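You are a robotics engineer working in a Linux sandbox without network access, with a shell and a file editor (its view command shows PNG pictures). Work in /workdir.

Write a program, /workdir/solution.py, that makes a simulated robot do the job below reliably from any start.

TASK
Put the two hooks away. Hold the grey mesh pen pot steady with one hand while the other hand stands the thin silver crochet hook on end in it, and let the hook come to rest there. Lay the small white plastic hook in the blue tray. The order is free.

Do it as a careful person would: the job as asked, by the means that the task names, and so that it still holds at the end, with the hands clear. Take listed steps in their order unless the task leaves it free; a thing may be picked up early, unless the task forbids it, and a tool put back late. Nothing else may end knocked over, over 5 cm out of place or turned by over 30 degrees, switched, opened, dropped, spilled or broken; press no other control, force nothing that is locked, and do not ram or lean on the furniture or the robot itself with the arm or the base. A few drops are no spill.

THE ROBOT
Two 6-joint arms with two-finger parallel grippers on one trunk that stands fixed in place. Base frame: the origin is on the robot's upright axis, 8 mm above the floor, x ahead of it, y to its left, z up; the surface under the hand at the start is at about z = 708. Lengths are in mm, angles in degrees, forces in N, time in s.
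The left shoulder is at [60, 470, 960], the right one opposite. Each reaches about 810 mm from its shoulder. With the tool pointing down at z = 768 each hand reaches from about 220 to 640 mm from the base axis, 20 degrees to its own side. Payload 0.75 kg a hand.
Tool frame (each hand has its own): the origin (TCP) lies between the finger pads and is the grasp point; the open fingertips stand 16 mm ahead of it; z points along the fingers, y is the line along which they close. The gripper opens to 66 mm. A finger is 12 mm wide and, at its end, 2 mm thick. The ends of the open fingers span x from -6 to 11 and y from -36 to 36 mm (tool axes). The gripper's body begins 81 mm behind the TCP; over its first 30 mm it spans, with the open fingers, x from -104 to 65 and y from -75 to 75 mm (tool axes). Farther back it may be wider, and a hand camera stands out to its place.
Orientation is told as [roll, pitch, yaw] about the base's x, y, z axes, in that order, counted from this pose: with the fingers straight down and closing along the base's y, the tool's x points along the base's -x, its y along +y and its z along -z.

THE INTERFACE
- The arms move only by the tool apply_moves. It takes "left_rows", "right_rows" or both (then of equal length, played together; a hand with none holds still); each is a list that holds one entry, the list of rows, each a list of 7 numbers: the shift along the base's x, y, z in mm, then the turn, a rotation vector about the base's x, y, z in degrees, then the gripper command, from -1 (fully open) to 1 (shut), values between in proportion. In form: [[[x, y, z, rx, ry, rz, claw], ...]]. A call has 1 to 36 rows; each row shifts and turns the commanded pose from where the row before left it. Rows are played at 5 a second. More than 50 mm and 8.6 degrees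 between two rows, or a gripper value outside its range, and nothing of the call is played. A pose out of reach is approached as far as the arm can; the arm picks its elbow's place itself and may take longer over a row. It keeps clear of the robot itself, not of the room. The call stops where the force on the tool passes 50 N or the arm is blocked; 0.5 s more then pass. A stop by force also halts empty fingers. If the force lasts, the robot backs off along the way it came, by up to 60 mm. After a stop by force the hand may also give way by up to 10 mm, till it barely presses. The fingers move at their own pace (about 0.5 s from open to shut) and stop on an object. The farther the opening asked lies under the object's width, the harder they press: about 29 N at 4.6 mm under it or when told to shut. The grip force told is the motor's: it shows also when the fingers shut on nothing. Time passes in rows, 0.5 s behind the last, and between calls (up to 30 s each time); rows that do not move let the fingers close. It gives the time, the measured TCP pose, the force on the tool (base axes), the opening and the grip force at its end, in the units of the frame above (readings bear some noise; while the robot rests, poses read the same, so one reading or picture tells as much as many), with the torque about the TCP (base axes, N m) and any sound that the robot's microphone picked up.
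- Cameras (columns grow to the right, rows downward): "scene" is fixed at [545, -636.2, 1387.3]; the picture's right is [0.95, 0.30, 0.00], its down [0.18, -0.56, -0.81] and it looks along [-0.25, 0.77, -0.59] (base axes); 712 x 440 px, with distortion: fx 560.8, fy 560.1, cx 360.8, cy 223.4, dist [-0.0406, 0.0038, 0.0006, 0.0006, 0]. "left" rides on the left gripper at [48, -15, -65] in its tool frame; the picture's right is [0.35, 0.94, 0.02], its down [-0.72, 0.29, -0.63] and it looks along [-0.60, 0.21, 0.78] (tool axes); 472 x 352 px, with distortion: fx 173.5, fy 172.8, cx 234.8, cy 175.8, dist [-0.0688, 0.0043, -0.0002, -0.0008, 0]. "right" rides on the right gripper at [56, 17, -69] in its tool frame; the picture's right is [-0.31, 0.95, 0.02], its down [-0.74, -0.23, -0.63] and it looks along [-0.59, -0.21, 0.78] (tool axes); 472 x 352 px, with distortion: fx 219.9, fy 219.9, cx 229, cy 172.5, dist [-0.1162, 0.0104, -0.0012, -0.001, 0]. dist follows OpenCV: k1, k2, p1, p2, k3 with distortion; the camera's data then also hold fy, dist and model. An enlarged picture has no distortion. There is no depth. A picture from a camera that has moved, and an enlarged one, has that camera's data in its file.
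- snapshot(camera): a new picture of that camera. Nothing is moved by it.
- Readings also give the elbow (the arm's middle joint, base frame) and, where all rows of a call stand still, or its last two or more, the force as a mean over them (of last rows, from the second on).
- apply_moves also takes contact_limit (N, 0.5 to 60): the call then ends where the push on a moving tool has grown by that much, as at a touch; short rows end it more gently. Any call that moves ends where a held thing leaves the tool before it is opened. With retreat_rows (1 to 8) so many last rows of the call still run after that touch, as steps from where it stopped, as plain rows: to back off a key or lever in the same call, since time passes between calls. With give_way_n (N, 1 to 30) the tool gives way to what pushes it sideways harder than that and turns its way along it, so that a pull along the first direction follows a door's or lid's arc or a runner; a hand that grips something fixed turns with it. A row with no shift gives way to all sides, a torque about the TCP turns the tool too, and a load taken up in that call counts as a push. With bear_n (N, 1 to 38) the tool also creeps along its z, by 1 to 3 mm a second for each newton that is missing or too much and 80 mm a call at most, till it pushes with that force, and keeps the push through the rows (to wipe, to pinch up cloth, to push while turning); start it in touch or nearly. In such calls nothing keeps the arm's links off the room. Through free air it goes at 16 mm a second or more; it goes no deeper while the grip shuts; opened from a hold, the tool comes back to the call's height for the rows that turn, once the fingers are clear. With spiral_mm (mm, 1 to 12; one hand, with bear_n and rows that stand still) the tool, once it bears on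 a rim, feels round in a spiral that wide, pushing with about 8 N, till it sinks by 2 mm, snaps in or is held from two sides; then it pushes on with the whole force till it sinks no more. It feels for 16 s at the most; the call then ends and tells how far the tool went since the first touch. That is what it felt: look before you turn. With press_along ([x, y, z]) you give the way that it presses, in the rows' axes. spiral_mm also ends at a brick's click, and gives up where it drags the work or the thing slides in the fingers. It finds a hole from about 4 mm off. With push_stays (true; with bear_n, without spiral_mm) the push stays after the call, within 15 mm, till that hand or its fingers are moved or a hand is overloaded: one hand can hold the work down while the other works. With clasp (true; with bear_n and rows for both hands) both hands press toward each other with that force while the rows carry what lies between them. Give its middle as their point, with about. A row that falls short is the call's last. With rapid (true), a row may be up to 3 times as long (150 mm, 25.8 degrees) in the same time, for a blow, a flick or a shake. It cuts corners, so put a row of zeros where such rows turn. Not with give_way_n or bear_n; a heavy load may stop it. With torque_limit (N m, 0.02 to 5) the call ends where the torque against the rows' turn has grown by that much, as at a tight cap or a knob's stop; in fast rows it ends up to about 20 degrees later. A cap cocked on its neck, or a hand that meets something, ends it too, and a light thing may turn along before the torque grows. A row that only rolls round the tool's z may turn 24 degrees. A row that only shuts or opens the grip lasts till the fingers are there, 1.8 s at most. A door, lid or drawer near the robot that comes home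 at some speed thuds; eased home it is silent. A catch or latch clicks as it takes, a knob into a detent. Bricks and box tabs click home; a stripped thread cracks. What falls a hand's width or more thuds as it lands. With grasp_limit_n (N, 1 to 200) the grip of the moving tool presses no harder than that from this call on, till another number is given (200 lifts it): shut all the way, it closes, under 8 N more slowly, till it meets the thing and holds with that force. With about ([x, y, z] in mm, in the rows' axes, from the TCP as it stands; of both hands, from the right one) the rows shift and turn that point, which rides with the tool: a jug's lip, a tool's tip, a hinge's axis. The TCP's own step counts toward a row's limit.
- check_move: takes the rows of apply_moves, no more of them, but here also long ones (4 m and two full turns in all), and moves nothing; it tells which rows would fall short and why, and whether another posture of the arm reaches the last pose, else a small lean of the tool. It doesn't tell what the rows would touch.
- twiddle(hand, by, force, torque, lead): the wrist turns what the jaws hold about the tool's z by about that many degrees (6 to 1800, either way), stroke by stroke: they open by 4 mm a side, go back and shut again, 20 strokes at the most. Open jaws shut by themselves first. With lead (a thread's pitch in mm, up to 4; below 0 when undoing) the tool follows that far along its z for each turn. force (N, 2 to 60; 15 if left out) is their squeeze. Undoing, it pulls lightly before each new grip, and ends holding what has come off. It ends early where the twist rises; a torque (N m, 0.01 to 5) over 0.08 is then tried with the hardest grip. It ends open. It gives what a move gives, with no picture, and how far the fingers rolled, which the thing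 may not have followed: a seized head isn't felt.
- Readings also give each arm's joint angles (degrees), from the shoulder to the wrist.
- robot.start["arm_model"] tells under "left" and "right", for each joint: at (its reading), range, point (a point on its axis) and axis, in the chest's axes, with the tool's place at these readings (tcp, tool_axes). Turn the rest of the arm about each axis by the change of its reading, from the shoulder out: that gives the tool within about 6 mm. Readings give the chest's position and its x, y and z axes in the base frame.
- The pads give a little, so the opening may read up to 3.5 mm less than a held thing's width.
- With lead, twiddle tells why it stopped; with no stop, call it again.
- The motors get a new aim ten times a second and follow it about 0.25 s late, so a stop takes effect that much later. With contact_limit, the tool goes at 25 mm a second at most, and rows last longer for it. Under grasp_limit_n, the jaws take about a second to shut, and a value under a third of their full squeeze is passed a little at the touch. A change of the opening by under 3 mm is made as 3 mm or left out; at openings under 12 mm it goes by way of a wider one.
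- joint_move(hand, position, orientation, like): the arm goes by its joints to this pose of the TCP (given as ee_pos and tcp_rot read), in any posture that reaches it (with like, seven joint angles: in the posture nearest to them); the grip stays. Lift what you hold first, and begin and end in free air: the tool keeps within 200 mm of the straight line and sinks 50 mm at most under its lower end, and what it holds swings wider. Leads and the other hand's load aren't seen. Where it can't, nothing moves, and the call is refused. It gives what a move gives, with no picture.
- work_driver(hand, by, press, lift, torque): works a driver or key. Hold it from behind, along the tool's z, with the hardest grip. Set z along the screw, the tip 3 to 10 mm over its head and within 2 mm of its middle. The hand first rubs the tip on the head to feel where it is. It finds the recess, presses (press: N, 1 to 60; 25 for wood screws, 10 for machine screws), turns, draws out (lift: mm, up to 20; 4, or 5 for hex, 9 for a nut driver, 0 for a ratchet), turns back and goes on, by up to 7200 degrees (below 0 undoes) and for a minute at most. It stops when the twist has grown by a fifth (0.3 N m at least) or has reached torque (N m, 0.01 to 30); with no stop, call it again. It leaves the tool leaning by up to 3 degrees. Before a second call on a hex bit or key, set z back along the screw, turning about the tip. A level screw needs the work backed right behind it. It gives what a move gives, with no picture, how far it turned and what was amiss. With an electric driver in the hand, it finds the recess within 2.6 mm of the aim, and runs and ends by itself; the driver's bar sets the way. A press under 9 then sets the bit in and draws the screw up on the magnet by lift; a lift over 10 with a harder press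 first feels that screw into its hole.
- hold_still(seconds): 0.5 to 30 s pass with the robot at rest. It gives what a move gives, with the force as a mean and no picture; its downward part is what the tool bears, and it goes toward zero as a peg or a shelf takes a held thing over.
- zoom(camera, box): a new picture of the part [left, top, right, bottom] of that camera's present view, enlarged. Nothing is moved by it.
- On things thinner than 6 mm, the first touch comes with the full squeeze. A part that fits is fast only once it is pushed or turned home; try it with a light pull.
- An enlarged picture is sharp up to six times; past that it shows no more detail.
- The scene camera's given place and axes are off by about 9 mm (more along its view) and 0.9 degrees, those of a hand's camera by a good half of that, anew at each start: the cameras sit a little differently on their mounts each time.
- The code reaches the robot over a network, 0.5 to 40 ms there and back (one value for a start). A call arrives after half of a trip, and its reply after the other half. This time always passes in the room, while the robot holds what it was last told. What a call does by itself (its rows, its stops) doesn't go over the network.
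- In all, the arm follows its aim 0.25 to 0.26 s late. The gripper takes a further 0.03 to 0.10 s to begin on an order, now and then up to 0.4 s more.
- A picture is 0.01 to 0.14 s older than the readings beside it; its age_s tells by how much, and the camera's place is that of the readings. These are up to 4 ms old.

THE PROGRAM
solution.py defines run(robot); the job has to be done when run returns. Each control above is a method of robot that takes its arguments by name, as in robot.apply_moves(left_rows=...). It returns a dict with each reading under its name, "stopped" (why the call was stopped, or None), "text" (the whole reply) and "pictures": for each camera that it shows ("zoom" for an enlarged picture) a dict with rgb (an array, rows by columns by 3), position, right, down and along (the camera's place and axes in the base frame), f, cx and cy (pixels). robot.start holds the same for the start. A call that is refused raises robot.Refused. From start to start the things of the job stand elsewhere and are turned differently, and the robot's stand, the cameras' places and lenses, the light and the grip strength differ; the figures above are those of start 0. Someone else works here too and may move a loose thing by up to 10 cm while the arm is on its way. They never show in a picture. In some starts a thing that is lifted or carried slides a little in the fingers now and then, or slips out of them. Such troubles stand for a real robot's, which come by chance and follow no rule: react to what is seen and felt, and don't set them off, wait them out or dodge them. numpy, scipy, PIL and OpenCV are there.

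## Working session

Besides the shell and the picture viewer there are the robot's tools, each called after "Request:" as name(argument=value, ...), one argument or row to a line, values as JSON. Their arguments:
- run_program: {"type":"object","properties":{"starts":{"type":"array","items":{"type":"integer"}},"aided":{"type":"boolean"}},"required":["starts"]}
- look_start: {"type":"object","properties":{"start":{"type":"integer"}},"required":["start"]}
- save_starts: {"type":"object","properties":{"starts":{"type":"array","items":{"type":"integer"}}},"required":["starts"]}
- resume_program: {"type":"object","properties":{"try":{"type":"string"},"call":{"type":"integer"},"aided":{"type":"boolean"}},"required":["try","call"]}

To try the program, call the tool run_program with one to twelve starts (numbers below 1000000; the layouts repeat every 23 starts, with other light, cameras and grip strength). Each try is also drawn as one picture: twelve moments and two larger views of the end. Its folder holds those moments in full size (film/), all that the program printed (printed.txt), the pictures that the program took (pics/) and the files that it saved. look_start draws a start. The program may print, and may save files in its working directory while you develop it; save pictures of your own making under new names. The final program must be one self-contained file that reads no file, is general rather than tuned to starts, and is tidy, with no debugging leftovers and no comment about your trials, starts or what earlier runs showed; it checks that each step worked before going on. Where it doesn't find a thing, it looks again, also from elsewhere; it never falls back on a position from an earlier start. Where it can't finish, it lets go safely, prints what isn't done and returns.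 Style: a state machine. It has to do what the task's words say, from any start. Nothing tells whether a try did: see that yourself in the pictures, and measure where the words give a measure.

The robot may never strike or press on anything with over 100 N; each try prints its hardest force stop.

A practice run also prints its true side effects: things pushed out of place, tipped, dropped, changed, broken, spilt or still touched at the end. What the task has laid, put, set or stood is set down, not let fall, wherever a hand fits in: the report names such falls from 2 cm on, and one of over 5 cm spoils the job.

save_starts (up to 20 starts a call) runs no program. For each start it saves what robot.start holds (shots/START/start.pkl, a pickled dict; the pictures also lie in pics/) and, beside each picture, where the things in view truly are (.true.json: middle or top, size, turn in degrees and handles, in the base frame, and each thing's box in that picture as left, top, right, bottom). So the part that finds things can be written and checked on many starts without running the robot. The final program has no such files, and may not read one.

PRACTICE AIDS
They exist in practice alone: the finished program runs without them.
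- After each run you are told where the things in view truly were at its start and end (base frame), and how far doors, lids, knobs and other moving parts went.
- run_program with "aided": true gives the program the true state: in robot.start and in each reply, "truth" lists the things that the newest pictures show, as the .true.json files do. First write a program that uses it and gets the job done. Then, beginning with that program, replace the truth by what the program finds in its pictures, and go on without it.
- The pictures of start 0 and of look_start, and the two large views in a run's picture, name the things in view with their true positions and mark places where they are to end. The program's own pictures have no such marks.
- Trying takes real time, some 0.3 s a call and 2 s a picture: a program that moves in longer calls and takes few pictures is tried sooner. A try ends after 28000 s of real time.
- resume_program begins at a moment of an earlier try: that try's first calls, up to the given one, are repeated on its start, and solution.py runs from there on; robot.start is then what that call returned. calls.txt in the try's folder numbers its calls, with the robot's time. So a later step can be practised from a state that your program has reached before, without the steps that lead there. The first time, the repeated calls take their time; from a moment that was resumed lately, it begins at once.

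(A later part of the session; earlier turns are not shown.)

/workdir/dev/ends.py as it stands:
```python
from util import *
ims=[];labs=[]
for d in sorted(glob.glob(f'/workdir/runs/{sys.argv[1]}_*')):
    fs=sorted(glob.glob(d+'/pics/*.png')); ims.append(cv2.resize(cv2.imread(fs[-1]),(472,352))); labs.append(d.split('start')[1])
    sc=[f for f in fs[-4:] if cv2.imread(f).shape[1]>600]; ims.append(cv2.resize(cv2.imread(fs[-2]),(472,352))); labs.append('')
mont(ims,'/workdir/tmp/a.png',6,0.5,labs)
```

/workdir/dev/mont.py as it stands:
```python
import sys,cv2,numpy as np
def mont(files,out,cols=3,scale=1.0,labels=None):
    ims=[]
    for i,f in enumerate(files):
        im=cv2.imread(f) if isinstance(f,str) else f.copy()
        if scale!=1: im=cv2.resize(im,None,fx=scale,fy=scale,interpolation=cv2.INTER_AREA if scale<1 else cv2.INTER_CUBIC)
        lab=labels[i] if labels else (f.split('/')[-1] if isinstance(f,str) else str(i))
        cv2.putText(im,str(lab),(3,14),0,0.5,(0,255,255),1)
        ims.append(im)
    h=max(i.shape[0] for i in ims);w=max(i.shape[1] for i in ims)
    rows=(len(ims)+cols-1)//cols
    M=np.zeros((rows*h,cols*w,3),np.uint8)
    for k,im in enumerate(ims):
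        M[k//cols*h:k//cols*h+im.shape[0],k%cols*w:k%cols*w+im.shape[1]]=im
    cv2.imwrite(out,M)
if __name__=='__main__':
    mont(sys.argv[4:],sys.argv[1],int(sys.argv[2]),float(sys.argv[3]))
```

View /workdir/tmp/a.png

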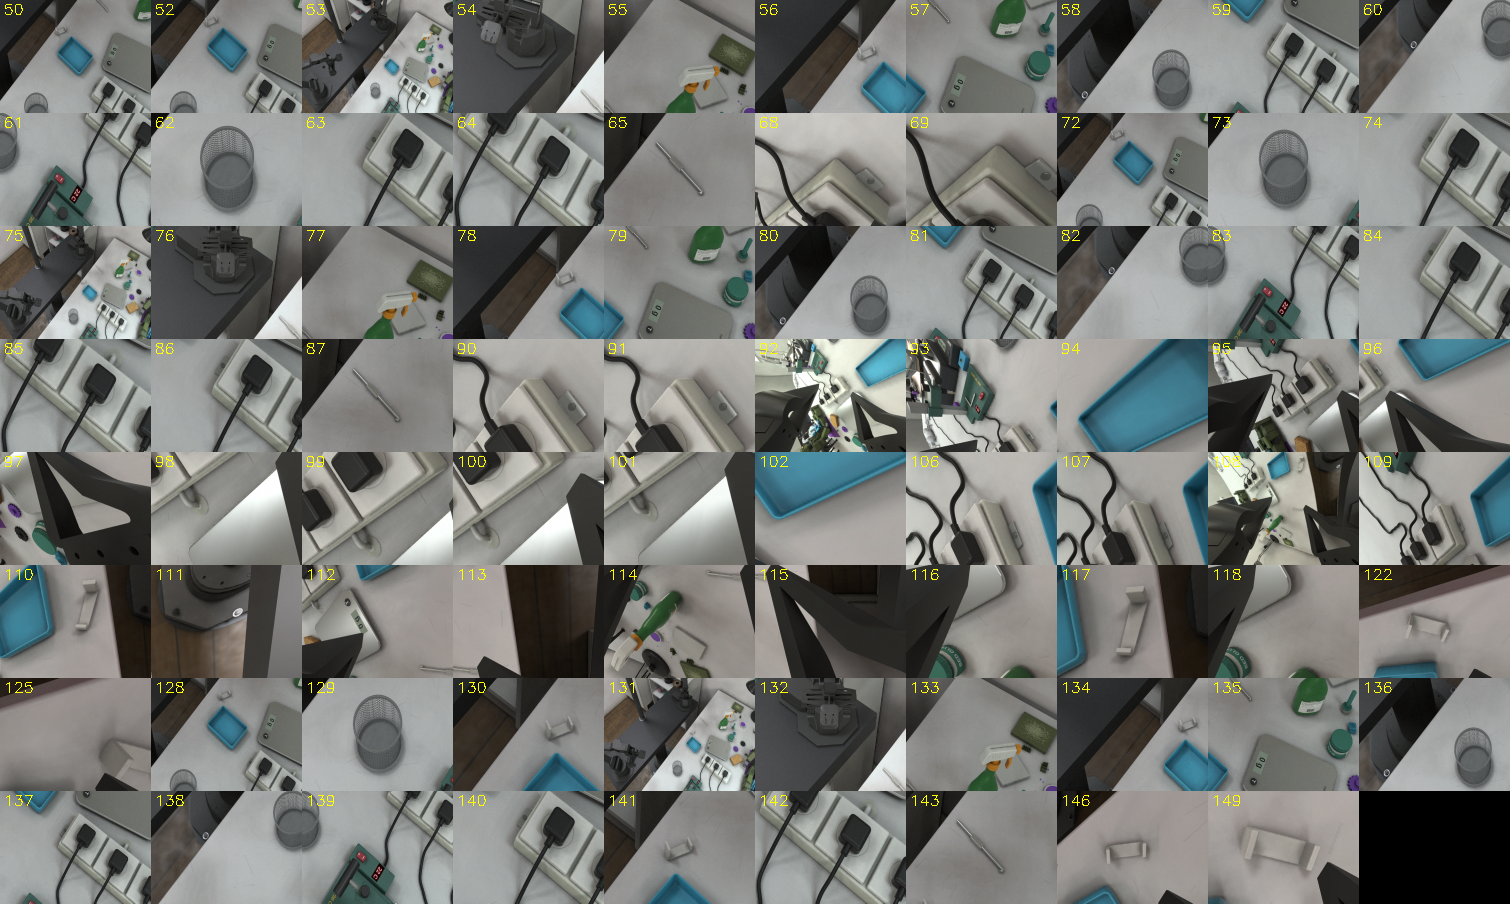

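Request:
run_program(
  starts=[6006,6007,6008,6009,6010,6012,6013,6015,6016,6018],
)

```text
start 6006: the program ran to its end; ended at 285 s after 196 calls; force stops 0; side effects: none; picture: runs/056_start6006/film.png
truly, at the start (base frame, mm): pen pot middle [369.0, -120.0, 873.0], turned 8.0 degrees; crochet hook middle [350.0, 376.0, 821.0], turned -61.0 degrees; pot top [369.0, -120.0, 822.0], turned 8.0 degrees; white printed hook middle [337.0, 157.0, 835.0], turned 132.0 degrees; blue parts tray top [476.0, 144.0, 822.0], turned -165.0 degrees; press heater switch middle [586.0, -77.0, 854.0], turned to -12.0 degrees (shut -12.0, open 12.0); blue parts tray middle [475.0, 144.0, 833.0], turned -75.0 degrees; press cord middle [611.0, 24.0, 839.0]; press plug middle [595.0, 133.0, 863.0], turned 4.0 degrees; press handle middle [664.0, -157.0, 970.0], slid to -0.0 (shut 0.0, open 48.0); insert press middle [652.0, -137.0, 933.0], turned 4.0 degrees; blue mounting block middle [591.0, -270.0, 829.0], turned 4.0 degrees; kitchen scale tare button middle [542.0, 268.0, 838.0], slid to -0.0 (shut 0.0, open 2.0); dryer plug middle [691.0, 140.0, 863.0], turned 4.0 degrees
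truly, at the end (base frame, mm): pen pot middle [371.0, -121.0, 873.0], turned 5.0 degrees; crochet hook middle [368.0, -90.0, 889.0], turned -11.0 degrees; pot top [371.0, -121.0, 822.0], turned 5.0 degrees; white printed hook middle [475.0, 142.0, 840.0], turned 133.0 degrees; blue parts tray top [476.0, 144.0, 822.0], turned -165.0 degrees; blue parts tray middle [475.0, 144.0, 833.0], turned -75.0 degrees; kitchen scale tare button middle [542.0, 268.0, 838.0], slid to -0.0 (shut 0.0, open 2.0); plate cleaner bottle middle [556.0, 556.0, 938.0], turned -168.0 degrees; blue mounting block middle [591.0, -270.0, 829.0], turned 4.0 degrees
truly, parts that move: press heater switch turns from -12 (shut) to 12 (open) degrees: -12 at the start, -12 to -12 on the way, -12 at the end; press handle slides from 0 (shut) to 48 (open) mm: -0 at the start, -0 to -0 on the way, -0 at the end; kitchen scale tare button slides from 0 (shut) to 2 (open) mm: -0 at the start, -0 to -0 on the way, -0 at the end; dryer heat dial turns from 0 (shut) to 90 (open) degrees: 0 at the start, 0 to 0 on the way, 0 at the end; dryer lid turns from 0 (shut) to 100 (open) degrees: -0 at the start, -0 to -0 on the way, -0 at the end; plate cleaner bottle trigger turns from 0 (shut) to 20 (open) degrees: -0 at the start, -0 to -0 on the way, -0 at the end; brass insert slides from 0 (shut) to 6 (open) mm: 0 at the start, 0 to 0 on the way, 0 at the end
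Setback in PICK_WHITE_HOOK: the white hook is no longer under the hand.

start 6007: the program ran to its end; ended at 287 s after 185 calls; force stops 0; side effects: none; picture: runs/056_start6007/film.png
truly, at the start (base frame, mm): pen pot middle [411.0, 42.0, 771.0], turned -34.0 degrees; crochet hook middle [399.0, 481.0, 729.0], turned 38.0 degrees; pot top [411.0, 42.0, 730.0], turned -34.0 degrees; white printed hook middle [296.0, 427.0, 740.0], turned 151.0 degrees; blue parts tray top [444.0, 221.0, 729.0], turned -85.0 degrees; blue parts tray middle [444.0, 221.0, 739.0], turned 5.0 degrees; plate cleaner bottle trigger middle [580.0, 508.0, 897.0], turned to -0.0 degrees (shut 0.0, open 20.0); press heater switch middle [549.0, 34.0, 759.0], turned to -12.0 degrees (shut -12.0, open 12.0); press handle middle [613.0, -41.0, 862.0], slid to -0.0 (shut 0.0, open 42.0); plate cleaner bottle middle [553.0, 520.0, 833.0], turned 156.0 degrees; press cord middle [577.0, 122.0, 745.0]; press plug middle [569.0, 219.0, 766.0], turned 0.0 degrees; blue mounting block middle [542.0, -136.0, 736.0], turned 0.0 degrees; insert press middle [603.0, -22.0, 828.0], turned 0.0 degrees; kitchen scale tare button middle [518.0, 330.0, 745.0], slid to -0.0 (shut 0.0, open 2.0); kitchen scale middle [597.0, 386.0, 735.0], turned -87.0 degrees
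truly, at the end (base frame, mm): pen pot middle [410.0, 46.0, 771.0], turned -36.0 degrees; crochet hook middle [408.0, 63.0, 781.0], turned 60.0 degrees; pot top [410.0, 46.0, 730.0], turned -36.0 degrees; white printed hook middle [444.0, 221.0, 744.0], turned 151.0 degrees; blue parts tray top [444.0, 221.0, 729.0], turned -85.0 degrees; blue parts tray middle [444.0, 221.0, 739.0], turned 5.0 degrees; kitchen scale tare button middle [518.0, 330.0, 745.0], slid to -0.0 (shut 0.0, open 2.0); plate cleaner bottle trigger middle [580.0, 508.0, 897.0], turned to -0.0 degrees (shut 0.0, open 20.0); plate cleaner bottle middle [553.0, 520.0, 833.0], turned 156.0 degrees; press plug middle [569.0, 219.0, 766.0], turned 0.0 degrees
truly, parts that move: plate cleaner bottle trigger turns from 0 (shut) to 20 (open) degrees: -0 at the start, -0 to -0 on the way, -0 at the end; press heater switch turns from -12 (shut) to 12 (open) degrees: -12 at the start, -12 to -12 on the way, -12 at the end; press handle slides from 0 (shut) to 42 (open) mm: -0 at the start, -0 to -0 on the way, -0 at the end; kitchen scale tare button slides from 0 (shut) to 2 (open) mm: -0 at the start, -0 to -0 on the way, -0 at the end; dryer lid turns from 0 (shut) to 100 (open) degrees: -0 at the start, -0 to -0 on the way, -0 at the end; dryer start key slides from 0 (shut) to 1 (open) mm: -0 at the start, -0 to -0 on the way, -0 at the end; brass insert slides from 0 (shut) to 5 (open) mm: 0 at the start, 0 to 0 on the way, 0 at the end

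start 6008: the program ran to its end; ended at 259 s after 165 calls; force stops 0; side effects: none; picture: runs/056_start6008/film.png
truly, at the start (base frame, mm): pen pot middle [361.0, -43.0, 833.0], turned 125.0 degrees; crochet hook middle [353.0, 443.0, 789.0], turned -8.0 degrees; pot top [361.0, -43.0, 790.0], turned 125.0 degrees; white printed hook middle [345.0, 318.0, 801.0], turned -120.0 degrees; blue parts tray top [456.0, 209.0, 789.0], turned -69.0 degrees; plate cleaner bottle trigger middle [559.0, 509.0, 971.0], turned to -0.0 degrees (shut 0.0, open 20.0); plate cleaner bottle middle [536.0, 489.0, 901.0], turned -139.0 degrees; dryer heat dial middle [621.0, -425.0, 840.0], turned to 0.0 degrees (shut 0.0, open 90.0); kitchen scale tare button middle [545.0, 281.0, 806.0], slid to -0.0 (shut 0.0, open 2.0); blue parts tray middle [456.0, 209.0, 800.0], turned 21.0 degrees; lid middle [645.0, 500.0, 823.0], turned -92.0 degrees; kitchen scale middle [629.0, 343.0, 795.0], turned -86.0 degrees; teal glue applicator middle [585.0, 580.0, 822.0], turned -44.0 degrees; spool dryer middle [704.0, -360.0, 825.0], turned 4.0 degrees; model dial middle [717.0, -558.0, 850.0], turned to 0.0 degrees (shut 0.0, open 90.0); bed glue pot middle [645.0, 500.0, 806.0], turned -92.0 degrees
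truly, at the end (base frame, mm): pen pot middle [360.0, -42.0, 833.0], turned 127.0 degrees; crochet hook middle [363.0, -19.0, 846.0], turned -34.0 degrees; pot top [360.0, -42.0, 790.0], turned 127.0 degrees; white printed hook middle [458.0, 207.0, 804.0], turned -120.0 degrees; blue parts tray top [457.0, 208.0, 789.0], turned -69.0 degrees; blue parts tray middle [457.0, 208.0, 800.0], turned 21.0 degrees; plate cleaner bottle middle [536.0, 489.0, 901.0], turned -139.0 degrees; kitchen scale tare button middle [545.0, 281.0, 806.0], slid to -0.0 (shut 0.0, open 2.0); plate cleaner bottle trigger middle [559.0, 509.0, 971.0], turned to -0.0 degrees (shut 0.0, open 20.0); blue mounting block middle [594.0, -235.0, 796.0], turned 4.0 degrees
truly, parts that move: plate cleaner bottle trigger turns from 0 (shut) to 20 (open) degrees: -0 at the start, -0 to -0 on the way, -0 at the end; dryer heat dial turns from 0 (shut) to 90 (open) degrees: 0 at the start, 0 to 0 on the way, 0 at the end; kitchen scale tare button slides from 0 (shut) to 2 (open) mm: -0 at the start, -0 to -0 on the way, -0 at the end; model dial turns from 0 (shut) to 90 (open) degrees: 0 at the start, 0 to 0 on the way, 0 at the end; press handle slides from 0 (shut) to 46 (open) mm: -0 at the start, -0 to -0 on the way, -0 at the end; press heater switch turns from -12 (shut) to 12 (open) degrees: -12 at the start, -12 to -12 on the way, -12 at the end; dryer lid turns from 0 (shut) to 100 (open) degrees: -0 at the start, -0 to -0 on the way, -0 at the end; dryer start key slides from 0 (shut) to 2 (open) mm: -0 at the start, -0 to -0 on the way, -0 at the end

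start 6009: the program ran to its end; ended at 276 s after 181 calls; force stops 0; side effects: none; picture: runs/056_start6009/film.png
truly, at the start (base frame, mm): pen pot middle [426.0, -48.0, 873.0], turned -71.0 degrees; crochet hook middle [330.0, 404.0, 824.0], turned -88.0 degrees; pot top [426.0, -48.0, 826.0], turned -71.0 degrees; white printed hook middle [312.0, 327.0, 838.0], turned 65.0 degrees; blue parts tray top [332.0, 168.0, 825.0], turned 33.0 degrees; plate cleaner bottle trigger middle [508.0, 522.0, 1015.0], turned to -0.0 degrees (shut 0.0, open 20.0); plate cleaner bottle middle [488.0, 495.0, 942.0], turned -127.0 degrees; dryer heat dial middle [550.0, -470.0, 878.0], turned to 0.0 degrees (shut 0.0, open 90.0); light strip switch middle [617.0, -599.0, 882.0], turned to 12.0 degrees (shut -12.0, open 12.0); heat key middle [615.0, -626.0, 879.0], slid to -0.0 (shut 0.0, open 2.0); home key middle [615.0, -653.0, 879.0], slid to -0.0 (shut 0.0, open 2.0); stop key middle [616.0, -680.0, 879.0], slid to -0.0 (shut 0.0, open 2.0); model dial middle [641.0, -616.0, 889.0], turned to 0.0 degrees (shut 0.0, open 90.0); print key middle [616.0, -707.0, 879.0], slid to -0.0 (shut 0.0, open 2.0); printer power switch middle [644.0, -701.0, 882.0], turned to 12.0 degrees (shut -12.0, open 12.0); blue parts tray middle [332.0, 168.0, 837.0], turned 123.0 degrees
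truly, at the end (base frame, mm): pen pot middle [443.0, -96.0, 873.0], turned -68.0 degrees; crochet hook middle [450.0, -70.0, 888.0], turned -61.0 degrees; pot top [443.0, -96.0, 826.0], turned -68.0 degrees; white printed hook middle [335.0, 168.0, 842.0], turned 65.0 degrees; blue parts tray top [333.0, 167.0, 825.0], turned 33.0 degrees; blue parts tray middle [333.0, 167.0, 837.0], turned 123.0 degrees; blue mounting block middle [477.0, -296.0, 832.0], turned -22.0 degrees; plate cleaner bottle middle [488.0, 495.0, 942.0], turned -127.0 degrees; dryer start key middle [550.0, -331.0, 867.0], slid to -0.0 (shut 0.0, open 2.0); plate cleaner bottle trigger middle [508.0, 522.0, 1015.0], turned to -0.0 degrees (shut 0.0, open 20.0); dryer heat dial middle [550.0, -470.0, 878.0], turned to 0.0 degrees (shut 0.0, open 90.0); kitchen scale tare button middle [518.0, 217.0, 842.0], slid to -0.0 (shut 0.0, open 2.0); kitchen scale middle [580.0, 307.0, 831.0], turned -68.0 degrees; spool dryer middle [642.0, -409.0, 862.0], turned 0.0 degrees
truly, parts that move: plate cleaner bottle trigger turns from 0 (shut) to 20 (open) degrees: -0 at the start, -0 to -0 on the way, -0 at the end; dryer heat dial turns from 0 (shut) to 90 (open) degrees: 0 at the start, 0 to 0 on the way, 0 at the end; light strip switch turns from -12 (shut) to 12 (open) degrees: 12 at the start, 12 to 12 on the way, 12 at the end; heat key slides from 0 (shut) to 2 (open) mm: -0 at the start, -0 to -0 on the way, -0 at the end; home key slides from 0 (shut) to 2 (open) mm: -0 at the start, -0 to -0 on the way, -0 at the end; stop key slides from 0 (shut) to 2 (open) mm: -0 at the start, -0 to -0 on the way, -0 at the end; model dial turns from 0 (shut) to 90 (open) degrees: 0 at the start, 0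 to 0 on the way, 0 at the end; print key slides from 0 (shut) to 2 (open) mm: -0 at the start, -0 to -0 on the way, -0 at the end
Setback in HOLD_POT: the pen pot is no longer under the hand.

start 6010: the program ran to its end; ended at 267 s after 173 calls; force stops 0; side effects: none; picture: runs/056_start6010/film.png
truly, at the start (base frame, mm): pen pot middle [459.0, -111.0, 870.0], turned -10.0 degrees; crochet hook middle [494.0, 269.0, 824.0], turned -2.0 degrees; pot top [459.0, -111.0, 825.0], turned -10.0 degrees; white printed hook middle [403.0, 166.0, 836.0], turned -56.0 degrees; blue parts tray top [486.0, 67.0, 824.0], turned 19.0 degrees; blue parts tray middle [486.0, 67.0, 836.0], turned 109.0 degrees; press heater switch middle [622.0, -171.0, 857.0], turned to -12.0 degrees (shut -12.0, open 12.0); kitchen scale tare button middle [642.0, 177.0, 842.0], slid to -0.0 (shut 0.0, open 2.0)
truly, at the end (base frame, mm): pen pot middle [459.0, -112.0, 870.0], turned -10.0 degrees; crochet hook middle [461.0, -96.0, 881.0], turned 176.0 degrees; pot top [459.0, -112.0, 825.0], turned -10.0 degrees; white printed hook middle [488.0, 68.0, 840.0], turned -57.0 degrees; blue parts tray top [486.0, 67.0, 824.0], turned 19.0 degrees; blue parts tray middle [486.0, 67.0, 836.0], turned 109.0 degrees
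truly, parts that move: press heater switch turns from -12 (shut) to 12 (open) degrees: -12 at the start, -12 to -12 on the way, -12 at the end; kitchen scale tare button slides from 0 (shut) to 2 (open) mm: -0 at the start, -0 to -0 on the way, -0 at the end; press handle slides from 0 (shut) to 48 (open) mm: -0 at the start, -0 to -0 on the way, -0 at the end; dryer start key slides from 0 (shut) to 2 (open) mm: -0 at the start, -0 to -0 on the way, -0 at the end; dryer lid turns from 0 (shut) to 100 (open) degrees: -0 at the start, -0 to -0 on the way, -0 at the end; dryer heat dial turns from 0 (shut) to 90 (open) degrees: 0 at the start, 0 to 0 on the way, 0 at the end; plate cleaner bottle trigger turns from 0 (shut) to 20 (open) degrees: -0 at the start, -0 to -0 on the way, -0 at the end

start 6012: the program ran to its end; ended at 520 s after 360 calls; force stops 0; side effects: none; picture: runs/056_start6012/film.png
truly, at the start (base frame, mm): pen pot middle [427.0, -145.0, 838.0], turned -172.0 degrees; crochet hook middle [387.0, 429.0, 794.0], turned -132.0 degrees; pot top [427.0, -145.0, 795.0], turned -172.0 degrees; white printed hook middle [332.0, 279.0, 806.0], turned 138.0 degrees; blue parts tray top [333.0, 72.0, 794.0], turned -78.0 degrees; plate cleaner bottle trigger middle [562.0, 504.0, 980.0], turned to -0.0 degrees (shut 0.0, open 20.0); plate cleaner bottle middle [538.0, 483.0, 909.0], turned -139.0 degrees; kitchen scale tare button middle [528.0, 235.0, 811.0], slid to -0.0 (shut 0.0, open 2.0); kitchen scale middle [616.0, 295.0, 800.0], turned -88.0 degrees; blue parts tray middle [333.0, 72.0, 805.0], turned 12.0 degrees; lid middle [658.0, 463.0, 830.0], turned -91.0 degrees; bed glue pot middle [658.0, 463.0,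 812.0], turned -91.0 degrees; press plug middle [586.0, 111.0, 835.0], turned 0.0 degrees; press heater switch middle [564.0, -93.0, 826.0], turned to -12.0 degrees (shut -12.0, open 12.0); teal glue applicator middle [680.0, 567.0, 827.0], turned 0.0 degrees; press handle middle [636.0, -177.0, 940.0], slid to -0.0 (shut 0.0, open 47.0)
truly, at the end (base frame, mm): pen pot middle [432.0, -145.0, 838.0], turned 175.0 degrees; crochet hook middle [429.0, -142.0, 844.0], turned -149.0 degrees; pot top [432.0, -145.0, 795.0], turned 175.0 degrees; white printed hook middle [334.0, 70.0, 809.0], turned 137.0 degrees; blue parts tray top [333.0, 70.0, 794.0], turned -78.0 degrees; blue parts tray middle [333.0, 70.0, 805.0], turned 12.0 degrees; plate cleaner bottle middle [538.0, 483.0, 909.0], turned -139.0 degrees; blue mounting block middle [507.0, -267.0, 801.0], turned 23.0 degrees; press plug middle [586.0, 111.0, 835.0], turned 0.0 degrees; plate cleaner bottle trigger middle [562.0, 504.0, 980.0], turned to -0.0 degrees (shut 0.0, open 20.0); kitchen scale middle [616.0, 295.0, 800.0], turned -88.0 degrees; dryer start key middle [571.0, -342.0, 835.0], slid to -0.0 (shut 0.0, open 2.0); dryer heat dial middle [572.0, -478.0, 846.0], turned to 0.0 degrees (shut 0.0, open 90.0)
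truly, parts that move: plate cleaner bottle trigger turns from 0 (shut) to 20 (open) degrees: -0 at the start, -0 to -0 on the way, -0 at the end; kitchen scale tare button slides from 0 (shut) to 2 (open) mm: -0 at the start, -0 to -0 on the way, -0 at the end; press heater switch turns from -12 (shut) to 12 (open) degrees: -12 at the start, -12 to -12 on the way, -12 at the end; press handle slides from 0 (shut) to 47 (open) mm: -0 at the start, -0 to -0 on the way, -0 at the end; dryer heat dial turns from 0 (shut) to 90 (open) degrees: 0 at the start, 0 to 0 on the way, 0 at the end; dryer lid turns from 0 (shut) to 100 (open) degrees: -0 at the start, -0 to -0 on the way, -0 at the end; brass insert slides from 0 (shut) to 5 (open) mm: 0 at the start, 0 to 0 on the way, 0 at the end; dryer start key slides from 0 (shut) to 2 (open) mm: -0 at the start, -0 to -0 on the way, -0 at the end
Setback in PICK_CROCHET_HOOK: the left arm stopped in row 4 (left hand): the held thing left the tool; the commanded pose is now the measured one.
Setback in PICK_CROCHET_HOOK: the left arm stopped in row 4 (left hand): the held thing left the tool; the commanded pose is now the measured one.

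start 6013: the program ran to its end; ended at 297 s after 181 calls; force stops 0; side effects: none; picture: runs/056_start6013/film.png
truly, at the start (base frame, mm): pen pot middle [357.0, -121.0, 850.0], turned 108.0 degrees; crochet hook middle [499.0, 369.0, 805.0], turned -137.0 degrees; pot top [357.0, -121.0, 806.0], turned 108.0 degrees; white printed hook middle [424.0, 240.0, 817.0], turned -19.0 degrees; blue parts tray top [454.0, 97.0, 805.0], turned 27.0 degrees; blue parts tray middle [454.0, 97.0, 816.0], turned 117.0 degrees; press heater switch middle [614.0, -144.0, 838.0], turned to -12.0 degrees (shut -12.0, open 12.0); kitchen scale tare button middle [600.0, 223.0, 822.0], slid to -0.0 (shut 0.0, open 2.0); plate cleaner bottle trigger middle [670.0, 472.0, 992.0], turned to -0.0 degrees (shut 0.0, open 20.0); plate cleaner bottle middle [640.0, 459.0, 920.0], turned -157.0 degrees; press plug middle [659.0, 57.0, 846.0], turned -6.0 degrees; press cord middle [656.0, -51.0, 823.0]; press handle middle [675.0, -235.0, 952.0], slid to -0.0 (shut 0.0, open 47.0)
truly, at the end (base frame, mm): pen pot middle [359.0, -121.0, 850.0], turned 109.0 degrees; crochet hook middle [347.0, -138.0, 863.0], turned 86.0 degrees; pot top [359.0, -121.0, 806.0], turned 109.0 degrees; white printed hook middle [454.0, 98.0, 821.0], turned -19.0 degrees; blue parts tray top [454.0, 97.0, 805.0], turned 27.0 degrees; blue mounting block middle [533.0, -325.0, 813.0], turned 28.0 degrees; blue parts tray middle [454.0, 97.0, 816.0], turned 117.0 degrees
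truly, parts that move: press heater switch turns from -12 (shut) to 12 (open) degrees: -12 at the start, -12 to -12 on the way, -12 at the end; kitchen scale tare button slides from 0 (shut) to 2 (open) mm: -0 at the start, -0 to -0 on the way, -0 at the end; plate cleaner bottle trigger turns from 0 (shut) to 20 (open) degrees: -0 at the start, -0 to -0 on the way, -0 at the end; press handle slides from 0 (shut) to 47 (open) mm: -0 at the start, -0 to -0 on the way, -0 at the end; dryer lid turns from 0 (shut) to 100 (open) degrees: -0 at the start, -0 to -0 on the way, -0 at the end; dryer heat dial turns from 0 (shut) to 90 (open) degrees: 0 at the start, 0 to 0 on the way, 0 at the end; brass insert slides from 0 (shut) to 5 (open) mm: 0 at the start, 0 to 0 on the way, 0 at the end

start 6015: the program ran to its end; ended at 283 s after 180 calls; force stops 0; side effects: none; picture: runs/056_start6015/film.png
truly, at the start (base frame, mm): pen pot middle [271.0, -46.0, 781.0], turned 92.0 degrees; crochet hook middle [316.0, 422.0, 733.0], turned 169.0 degrees; white printed hook middle [228.0, 166.0, 746.0], turned -62.0 degrees; blue parts tray top [367.0, 265.0, 733.0], turned -97.0 degrees; plate cleaner bottle trigger middle [483.0, 483.0, 905.0], turned to -0.0 degrees (shut 0.0, open 20.0); plate cleaner bottle middle [454.0, 490.0, 839.0], turned 166.0 degrees; press heater switch middle [464.0, -47.0, 763.0], turned to -12.0 degrees (shut -12.0, open 12.0); kitchen scale tare button middle [472.0, 269.0, 749.0], slid to -0.0 (shut 0.0, open 2.0); blue parts tray middle [367.0, 265.0, 744.0], turned -7.0 degrees; lid middle [597.0, 465.0, 767.0], turned -118.0 degrees; press cord middle [501.0, 40.0, 750.0]; press plug middle [501.0,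 140.0, 771.0], turned -5.0 degrees; kitchen scale middle [560.0, 315.0, 739.0], turned -95.0 degrees; bed glue pot middle [597.0, 465.0, 750.0], turned -118.0 degrees; press handle middle [522.0, -130.0, 869.0], slid to -0.0 (shut 0.0, open 43.0); insert press middle [514.0, -109.0, 835.0], turned -5.0 degrees
truly, at the end (base frame, mm): pen pot middle [270.0, -46.0, 781.0], turned 94.0 degrees; crochet hook middle [293.0, -29.0, 796.0], turned -74.0 degrees; white printed hook middle [369.0, 263.0, 750.0], turned -15.0 degrees; blue parts tray top [367.0, 265.0, 733.0], turned -97.0 degrees; blue parts tray middle [367.0, 265.0, 744.0], turned -7.0 degrees; dryer start key middle [449.0, -276.0, 771.0], slid to -0.0 (shut 0.0, open 1.0); plate cleaner bottle trigger middle [483.0, 483.0, 905.0], turned to -0.0 degrees (shut 0.0, open 20.0); plate cleaner bottle middle [454.0, 490.0, 839.0], turned 166.0 degrees; blue mounting block middle [442.0, -220.0, 740.0], turned -5.0 degrees; kitchen scale tare button middle [472.0, 269.0, 749.0], slid to -0.0 (shut 0.0, open 2.0); spool dryer middle [526.0, -354.0, 767.0], turned -5.0 degrees; light strip switch middle [488.0, -523.0, 785.0], turned to 12.0 degrees (shut -12.0, open 12.0); dryer lid middle [553.0, -351.0, 808.0], turned to -0.0 degrees (shut 0.0, open 100.0); heat key middle [484.0, -548.0, 782.0], slid to -0.0 (shut 0.0, open 1.0); press handle middle [522.0, -130.0, 869.0], slid to -0.0 (shut 0.0, open 43.0); model dial middle [508.0, -541.0, 791.0], turned to 0.0 degrees (shut 0.0, open 90.0)
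truly, parts that move: plate cleaner bottle trigger turns from 0 (shut) to 20 (open) degrees: -0 at the start, -0 to -0 on the way, -0 at the end; press heater switch turns from -12 (shut) to 12 (open) degrees: -12 at the start, -12 to -12 on the way, -12 at the end; kitchen scale tare button slides from 0 (shut) to 2 (open) mm: -0 at the start, -0 to -0 on the way, -0 at the end; press handle slides from 0 (shut) to 43 (open) mm: -0 at the start, -0 to -0 on the way, -0 at the end; dryer heat dial turns from 0 (shut) to 90 (open) degrees: 0 at the start, 0 to 0 on the way, 0 at the end; brass insert slides from 0 (shut) to 5 (open) mm: 0 at the start, 0 to 0 on the way, 0 at the end; dryer start key slides from 0 (shut) to 1 (open) mm: -0 at the start, -0 to -0 on the way, -0 at the end; dryer lid turns from 0 (shut) to 100 (open) degrees: -0 at the start, -0 to -0 on the way, -0 at the end
Setback in PICK_WHITE_HOOK: the white hook is no longer under the hand.

start 6016: the program ran to its end; ended at 309 s after 187 calls; force stops 0; side effects: none; picture: runs/056_start6016/film.png
truly, at the start (base frame, mm): pen pot middle [474.0, -14.0, 862.0], turned 85.0 degrees; crochet hook middle [350.0, 365.0, 811.0], turned 139.0 degrees; pot top [474.0, -14.0, 813.0], turned 85.0 degrees; white printed hook middle [266.0, 182.0, 825.0], turned -23.0 degrees; blue parts tray top [417.0, 186.0, 811.0], turned 168.0 degrees; plate cleaner bottle middle [520.0, 532.0, 927.0], turned -117.0 degrees; blue parts tray middle [417.0, 186.0, 822.0], turned -102.0 degrees; plate cleaner bottle trigger middle [535.0, 561.0, 999.0], turned to -0.0 degrees (shut 0.0, open 20.0); dryer heat dial middle [605.0, -445.0, 863.0], turned to 0.0 degrees (shut 0.0,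 open 90.0); heat key middle [680.0, -594.0, 865.0], slid to -0.0 (shut 0.0, open 2.0); light strip switch middle [679.0, -567.0, 867.0], turned to 12.0 degrees (shut -12.0, open 12.0); home key middle [682.0, -620.0, 865.0], slid to -0.0 (shut 0.0, open 2.0); stop key middle [684.0, -647.0, 865.0], slid to -0.0 (shut 0.0, open 2.0); print key middle [686.0, -674.0, 865.0], slid to -0.0 (shut 0.0, open 2.0); model dial middle [704.0, -582.0, 874.0], turned to 0.0 degrees (shut 0.0, open 90.0); printer power switch middle [713.0, -666.0, 867.0], turned to 12.0 degrees (shut -12.0, open 12.0)
truly, at the end (base frame, mm): pen pot middle [472.0, -13.0, 862.0], turned 87.0 degrees; crochet hook middle [468.0, 13.0, 876.0], turned -24.0 degrees; pot top [472.0, -13.0, 813.0], turned 87.0 degrees; white printed hook middle [416.0, 185.0, 829.0], turned -23.0 degrees; blue parts tray top [417.0, 186.0, 811.0], turned 168.0 degrees; blue parts tray middle [417.0, 186.0, 822.0], turned -102.0 degrees; plate cleaner bottle middle [520.0, 532.0, 927.0], turned -117.0 degrees; plate cleaner bottle trigger middle [535.0, 561.0, 999.0], turned to -0.0 degrees (shut 0.0, open 20.0); kitchen scale tare button middle [535.0, 265.0, 828.0], slid to -0.0 (shut 0.0, open 2.0); dryer start key middle [595.0, -308.0, 853.0], slid to -0.0 (shut 0.0, open 2.0); blue mounting block middle [578.0, -249.0, 819.0], turned 4.0 degrees; kitchen scale middle [618.0, 333.0, 818.0], turned -83.0 degrees; dryer heat dial middle [605.0, -445.0, 863.0], turned to 0.0 degrees (shut 0.0, open 90.0); lid middle [626.0, 498.0, 847.0], turned -110.0 degrees; press plug middle [581.0, 149.0, 853.0], turned 4.0 degrees
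truly, parts that move: plate cleaner bottle trigger turns from 0 (shut) to 20 (open) degrees: -0 at the start, -0 to -0 on the way, -0 at the end; dryer heat dial turns from 0 (shut) to 90 (open) degrees: 0 at the start, 0 to 0 on the way, 0 at the end; heat key slides from 0 (shut) to 2 (open) mm: -0 at the start, -0 to -0 on the way, -0 at the end; light strip switch turns from -12 (shut) to 12 (open) degrees: 12 at the start, 12 to 12 on the way, 12 at the end; home key slides from 0 (shut) to 2 (open) mm: -0 at the start, -0 to -0 on the way, -0 at the end; stop key slides from 0 (shut) to 2 (open) mm: -0 at the start, -0 to -0 on the way, -0 at the end; print key slides from 0 (shut) to 2 (open) mm: -0 at the start, -0 to -0 on the way, -0 at the end; model dial turns from 0 (shut) to 90 (open) degrees: 0 at the start, 0 to 0 on the way, 0 at the end

start 6018: the program ran to its end; ended at 271 s after 167 calls; force stops 0; side effects: none; picture: runs/056_start6018/film.png
truly, at the start (base frame, mm): pen pot middle [396.0, 75.0, 777.0], turned 70.0 degrees; crochet hook middle [324.0, 347.0, 731.0], turned -81.0 degrees; pot top [396.0, 75.0, 733.0], turned 70.0 degrees; white printed hook middle [321.0, 238.0, 744.0], turned -17.0 degrees; blue parts tray top [423.0, 244.0, 733.0], turned -101.0 degrees; press handle middle [590.0, -28.0, 867.0], slid to -0.0 (shut 0.0, open 43.0); press heater switch middle [522.0, 47.0, 762.0], turned to -12.0 degrees (shut -12.0, open 12.0); plate cleaner bottle middle [454.0, 587.0, 838.0], turned -178.0 degrees; blue mounting block middle [466.0, -129.0, 739.0], turned -2.0 degrees; insert press middle [579.0, -9.0, 833.0], turned 2.0 degrees; press cord middle [549.0, 138.0, 748.0]; dryer start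 key middle [533.0, -182.0, 770.0], slid to -0.0 (shut 0.0, open 1.0); kitchen scale tare button middle [485.0, 365.0, 747.0], slid to -0.0 (shut 0.0, open 2.0); blue parts tray middle [423.0, 244.0, 743.0], turned -11.0 degrees; press plug middle [538.0, 237.0, 770.0], turned 2.0 degrees; kitchen scale middle [575.0, 407.0, 738.0], turned -98.0 degrees
truly, at the end (base frame, mm): pen pot middle [393.0, 74.0, 777.0], turned 74.0 degrees; crochet hook middle [419.0, 84.0, 793.0], turned 176.0 degrees; pot top [393.0, 74.0, 733.0], turned 74.0 degrees; white printed hook middle [425.0, 242.0, 749.0], turned -16.0 degrees; blue parts tray top [424.0, 244.0, 733.0], turned -101.0 degrees; blue parts tray middle [424.0, 244.0, 743.0], turned -11.0 degrees; kitchen scale tare button middle [485.0, 365.0, 747.0], slid to -0.0 (shut 0.0, open 2.0); press plug middle [538.0, 237.0, 770.0], turned 2.0 degrees; plate cleaner bottle middle [454.0, 587.0, 838.0], turned -178.0 degrees; kitchen scale middle [575.0, 407.0, 738.0], turned -98.0 degrees; press cord middle [549.0, 138.0, 748.0]; dryer plug middle [626.0, 240.0, 770.0], turned 2.0 degrees; dryer heat dial middle [537.0, -308.0, 779.0], turned to 0.0 degrees (shut 0.0, open 90.0); press heater switch middle [522.0, 47.0, 762.0], turned to -12.0 degrees (shut -12.0, open 12.0); blue mounting block middle [466.0, -129.0, 739.0], turned -2.0 degrees; lid middle [594.0, 571.0, 763.0], turned -73.0 degrees
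truly, parts that move: press handle slides from 0 (shut) to 43 (open) mm: -0 at the start, -0 to -0 on the way, -0 at the end; press heater switch turns from -12 (shut) to 12 (open) degrees: -12 at the start, -12 to -12 on the way, -12 at the end; dryer start key slides from 0 (shut) to 1 (open) mm: -0 at the start, -0 to -0 on the way, -0 at the end; kitchen scale tare button slides from 0 (shut) to 2 (open) mm: -0 at the start, -0 to -0 on the way, -0 at the end; dryer heat dial turns from 0 (shut) to 90 (open) degrees: 0 at the start, 0 to 0 on the way, 0 at the end; dryer lid turns from 0 (shut) to 100 (open) degrees: -0 at the start, -0 to -0 on the way, -0 at the end; light strip switch turns from -12 (shut) to 12 (open) degrees: 12 at the start, 12 to 12 on the way, 12 at the end; heat key slides from 0 (shut) to 1 (open) mm: -0 at the start, -0 to -0 on the way, -0 at the end
```

```bash
cd /workdir/dev && python3 ends.py 056; cmp /workdir/solution.py final_055.py && cmp /workdir/solution.py ../runs/056_start6018/solution.py && echo same; python3 - <<'EOF'
from util import *
d='/workdir/runs/056_start6009/'
L=[l.split() for l in open(d+'calls.txt')]
calls=[l for l in L if l[-1] in('zoom','snapshot')]
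fs=[f for f in sorted(glob.glob(d+'pics/*.png')) if '/000_' not in f]
sel=[(c,f) for c,f in zip(calls,fs) if 85<int(c[0])<125]
mont([cv2.resize(cv2.imread(f),(472,352)) for c,f in sel],'/workdir/tmp/b.png',7,0.38,[c[0] for c,f in sel])
EOF
```

```text
same
```

View /workdir/tmp/a.png

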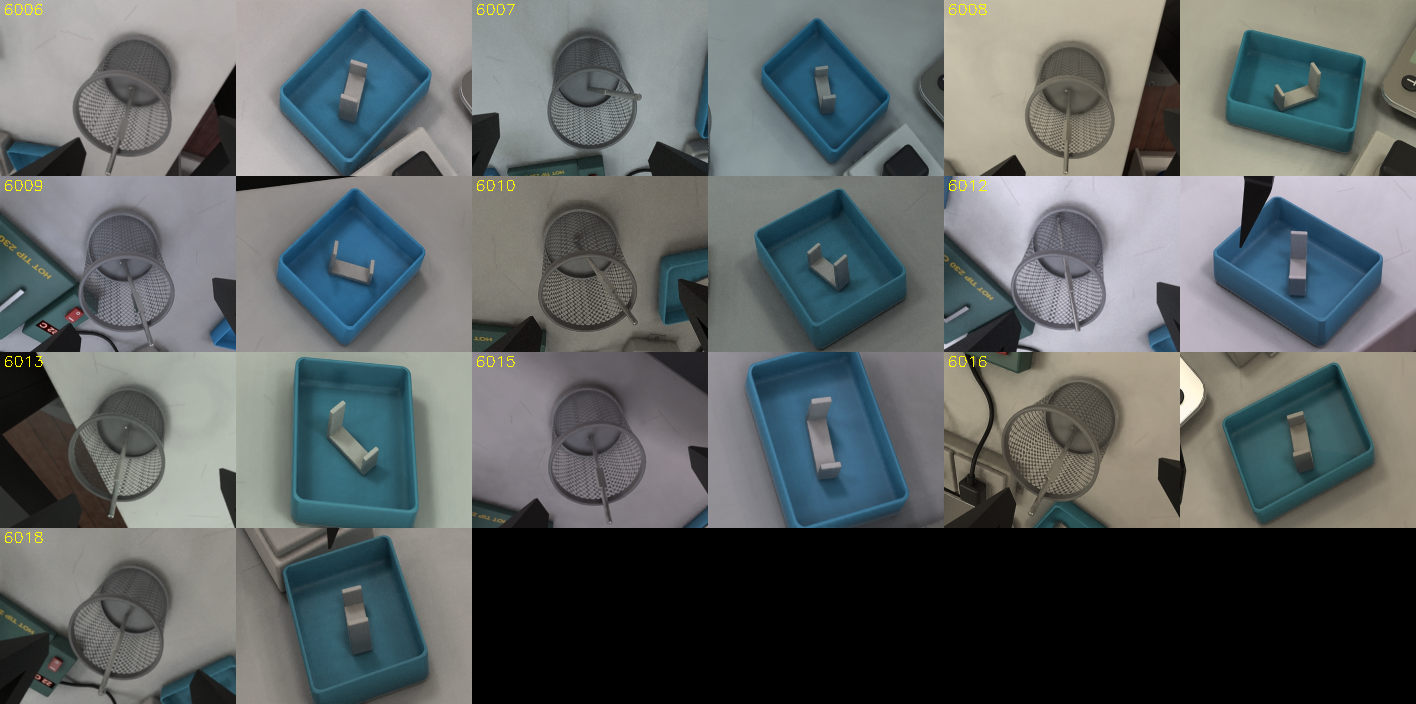

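View /workdir/tmp/b.png

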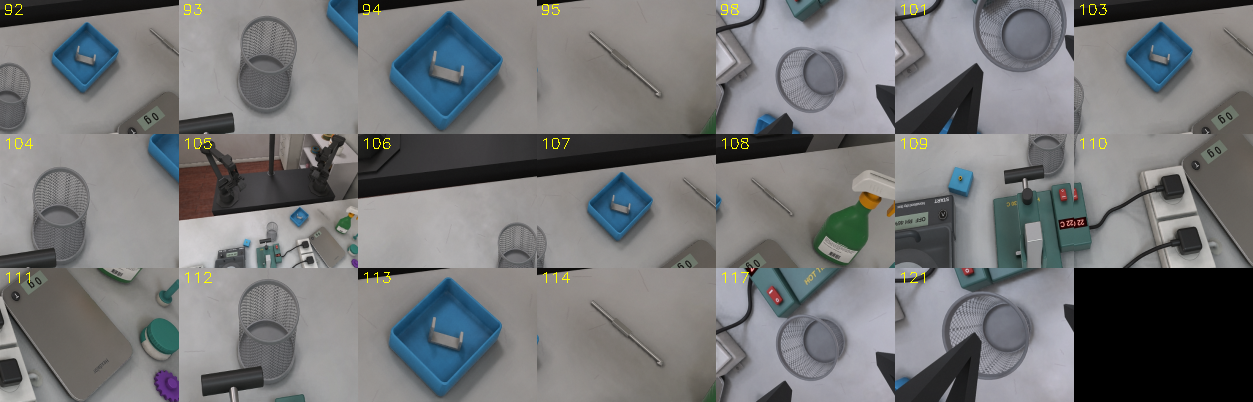

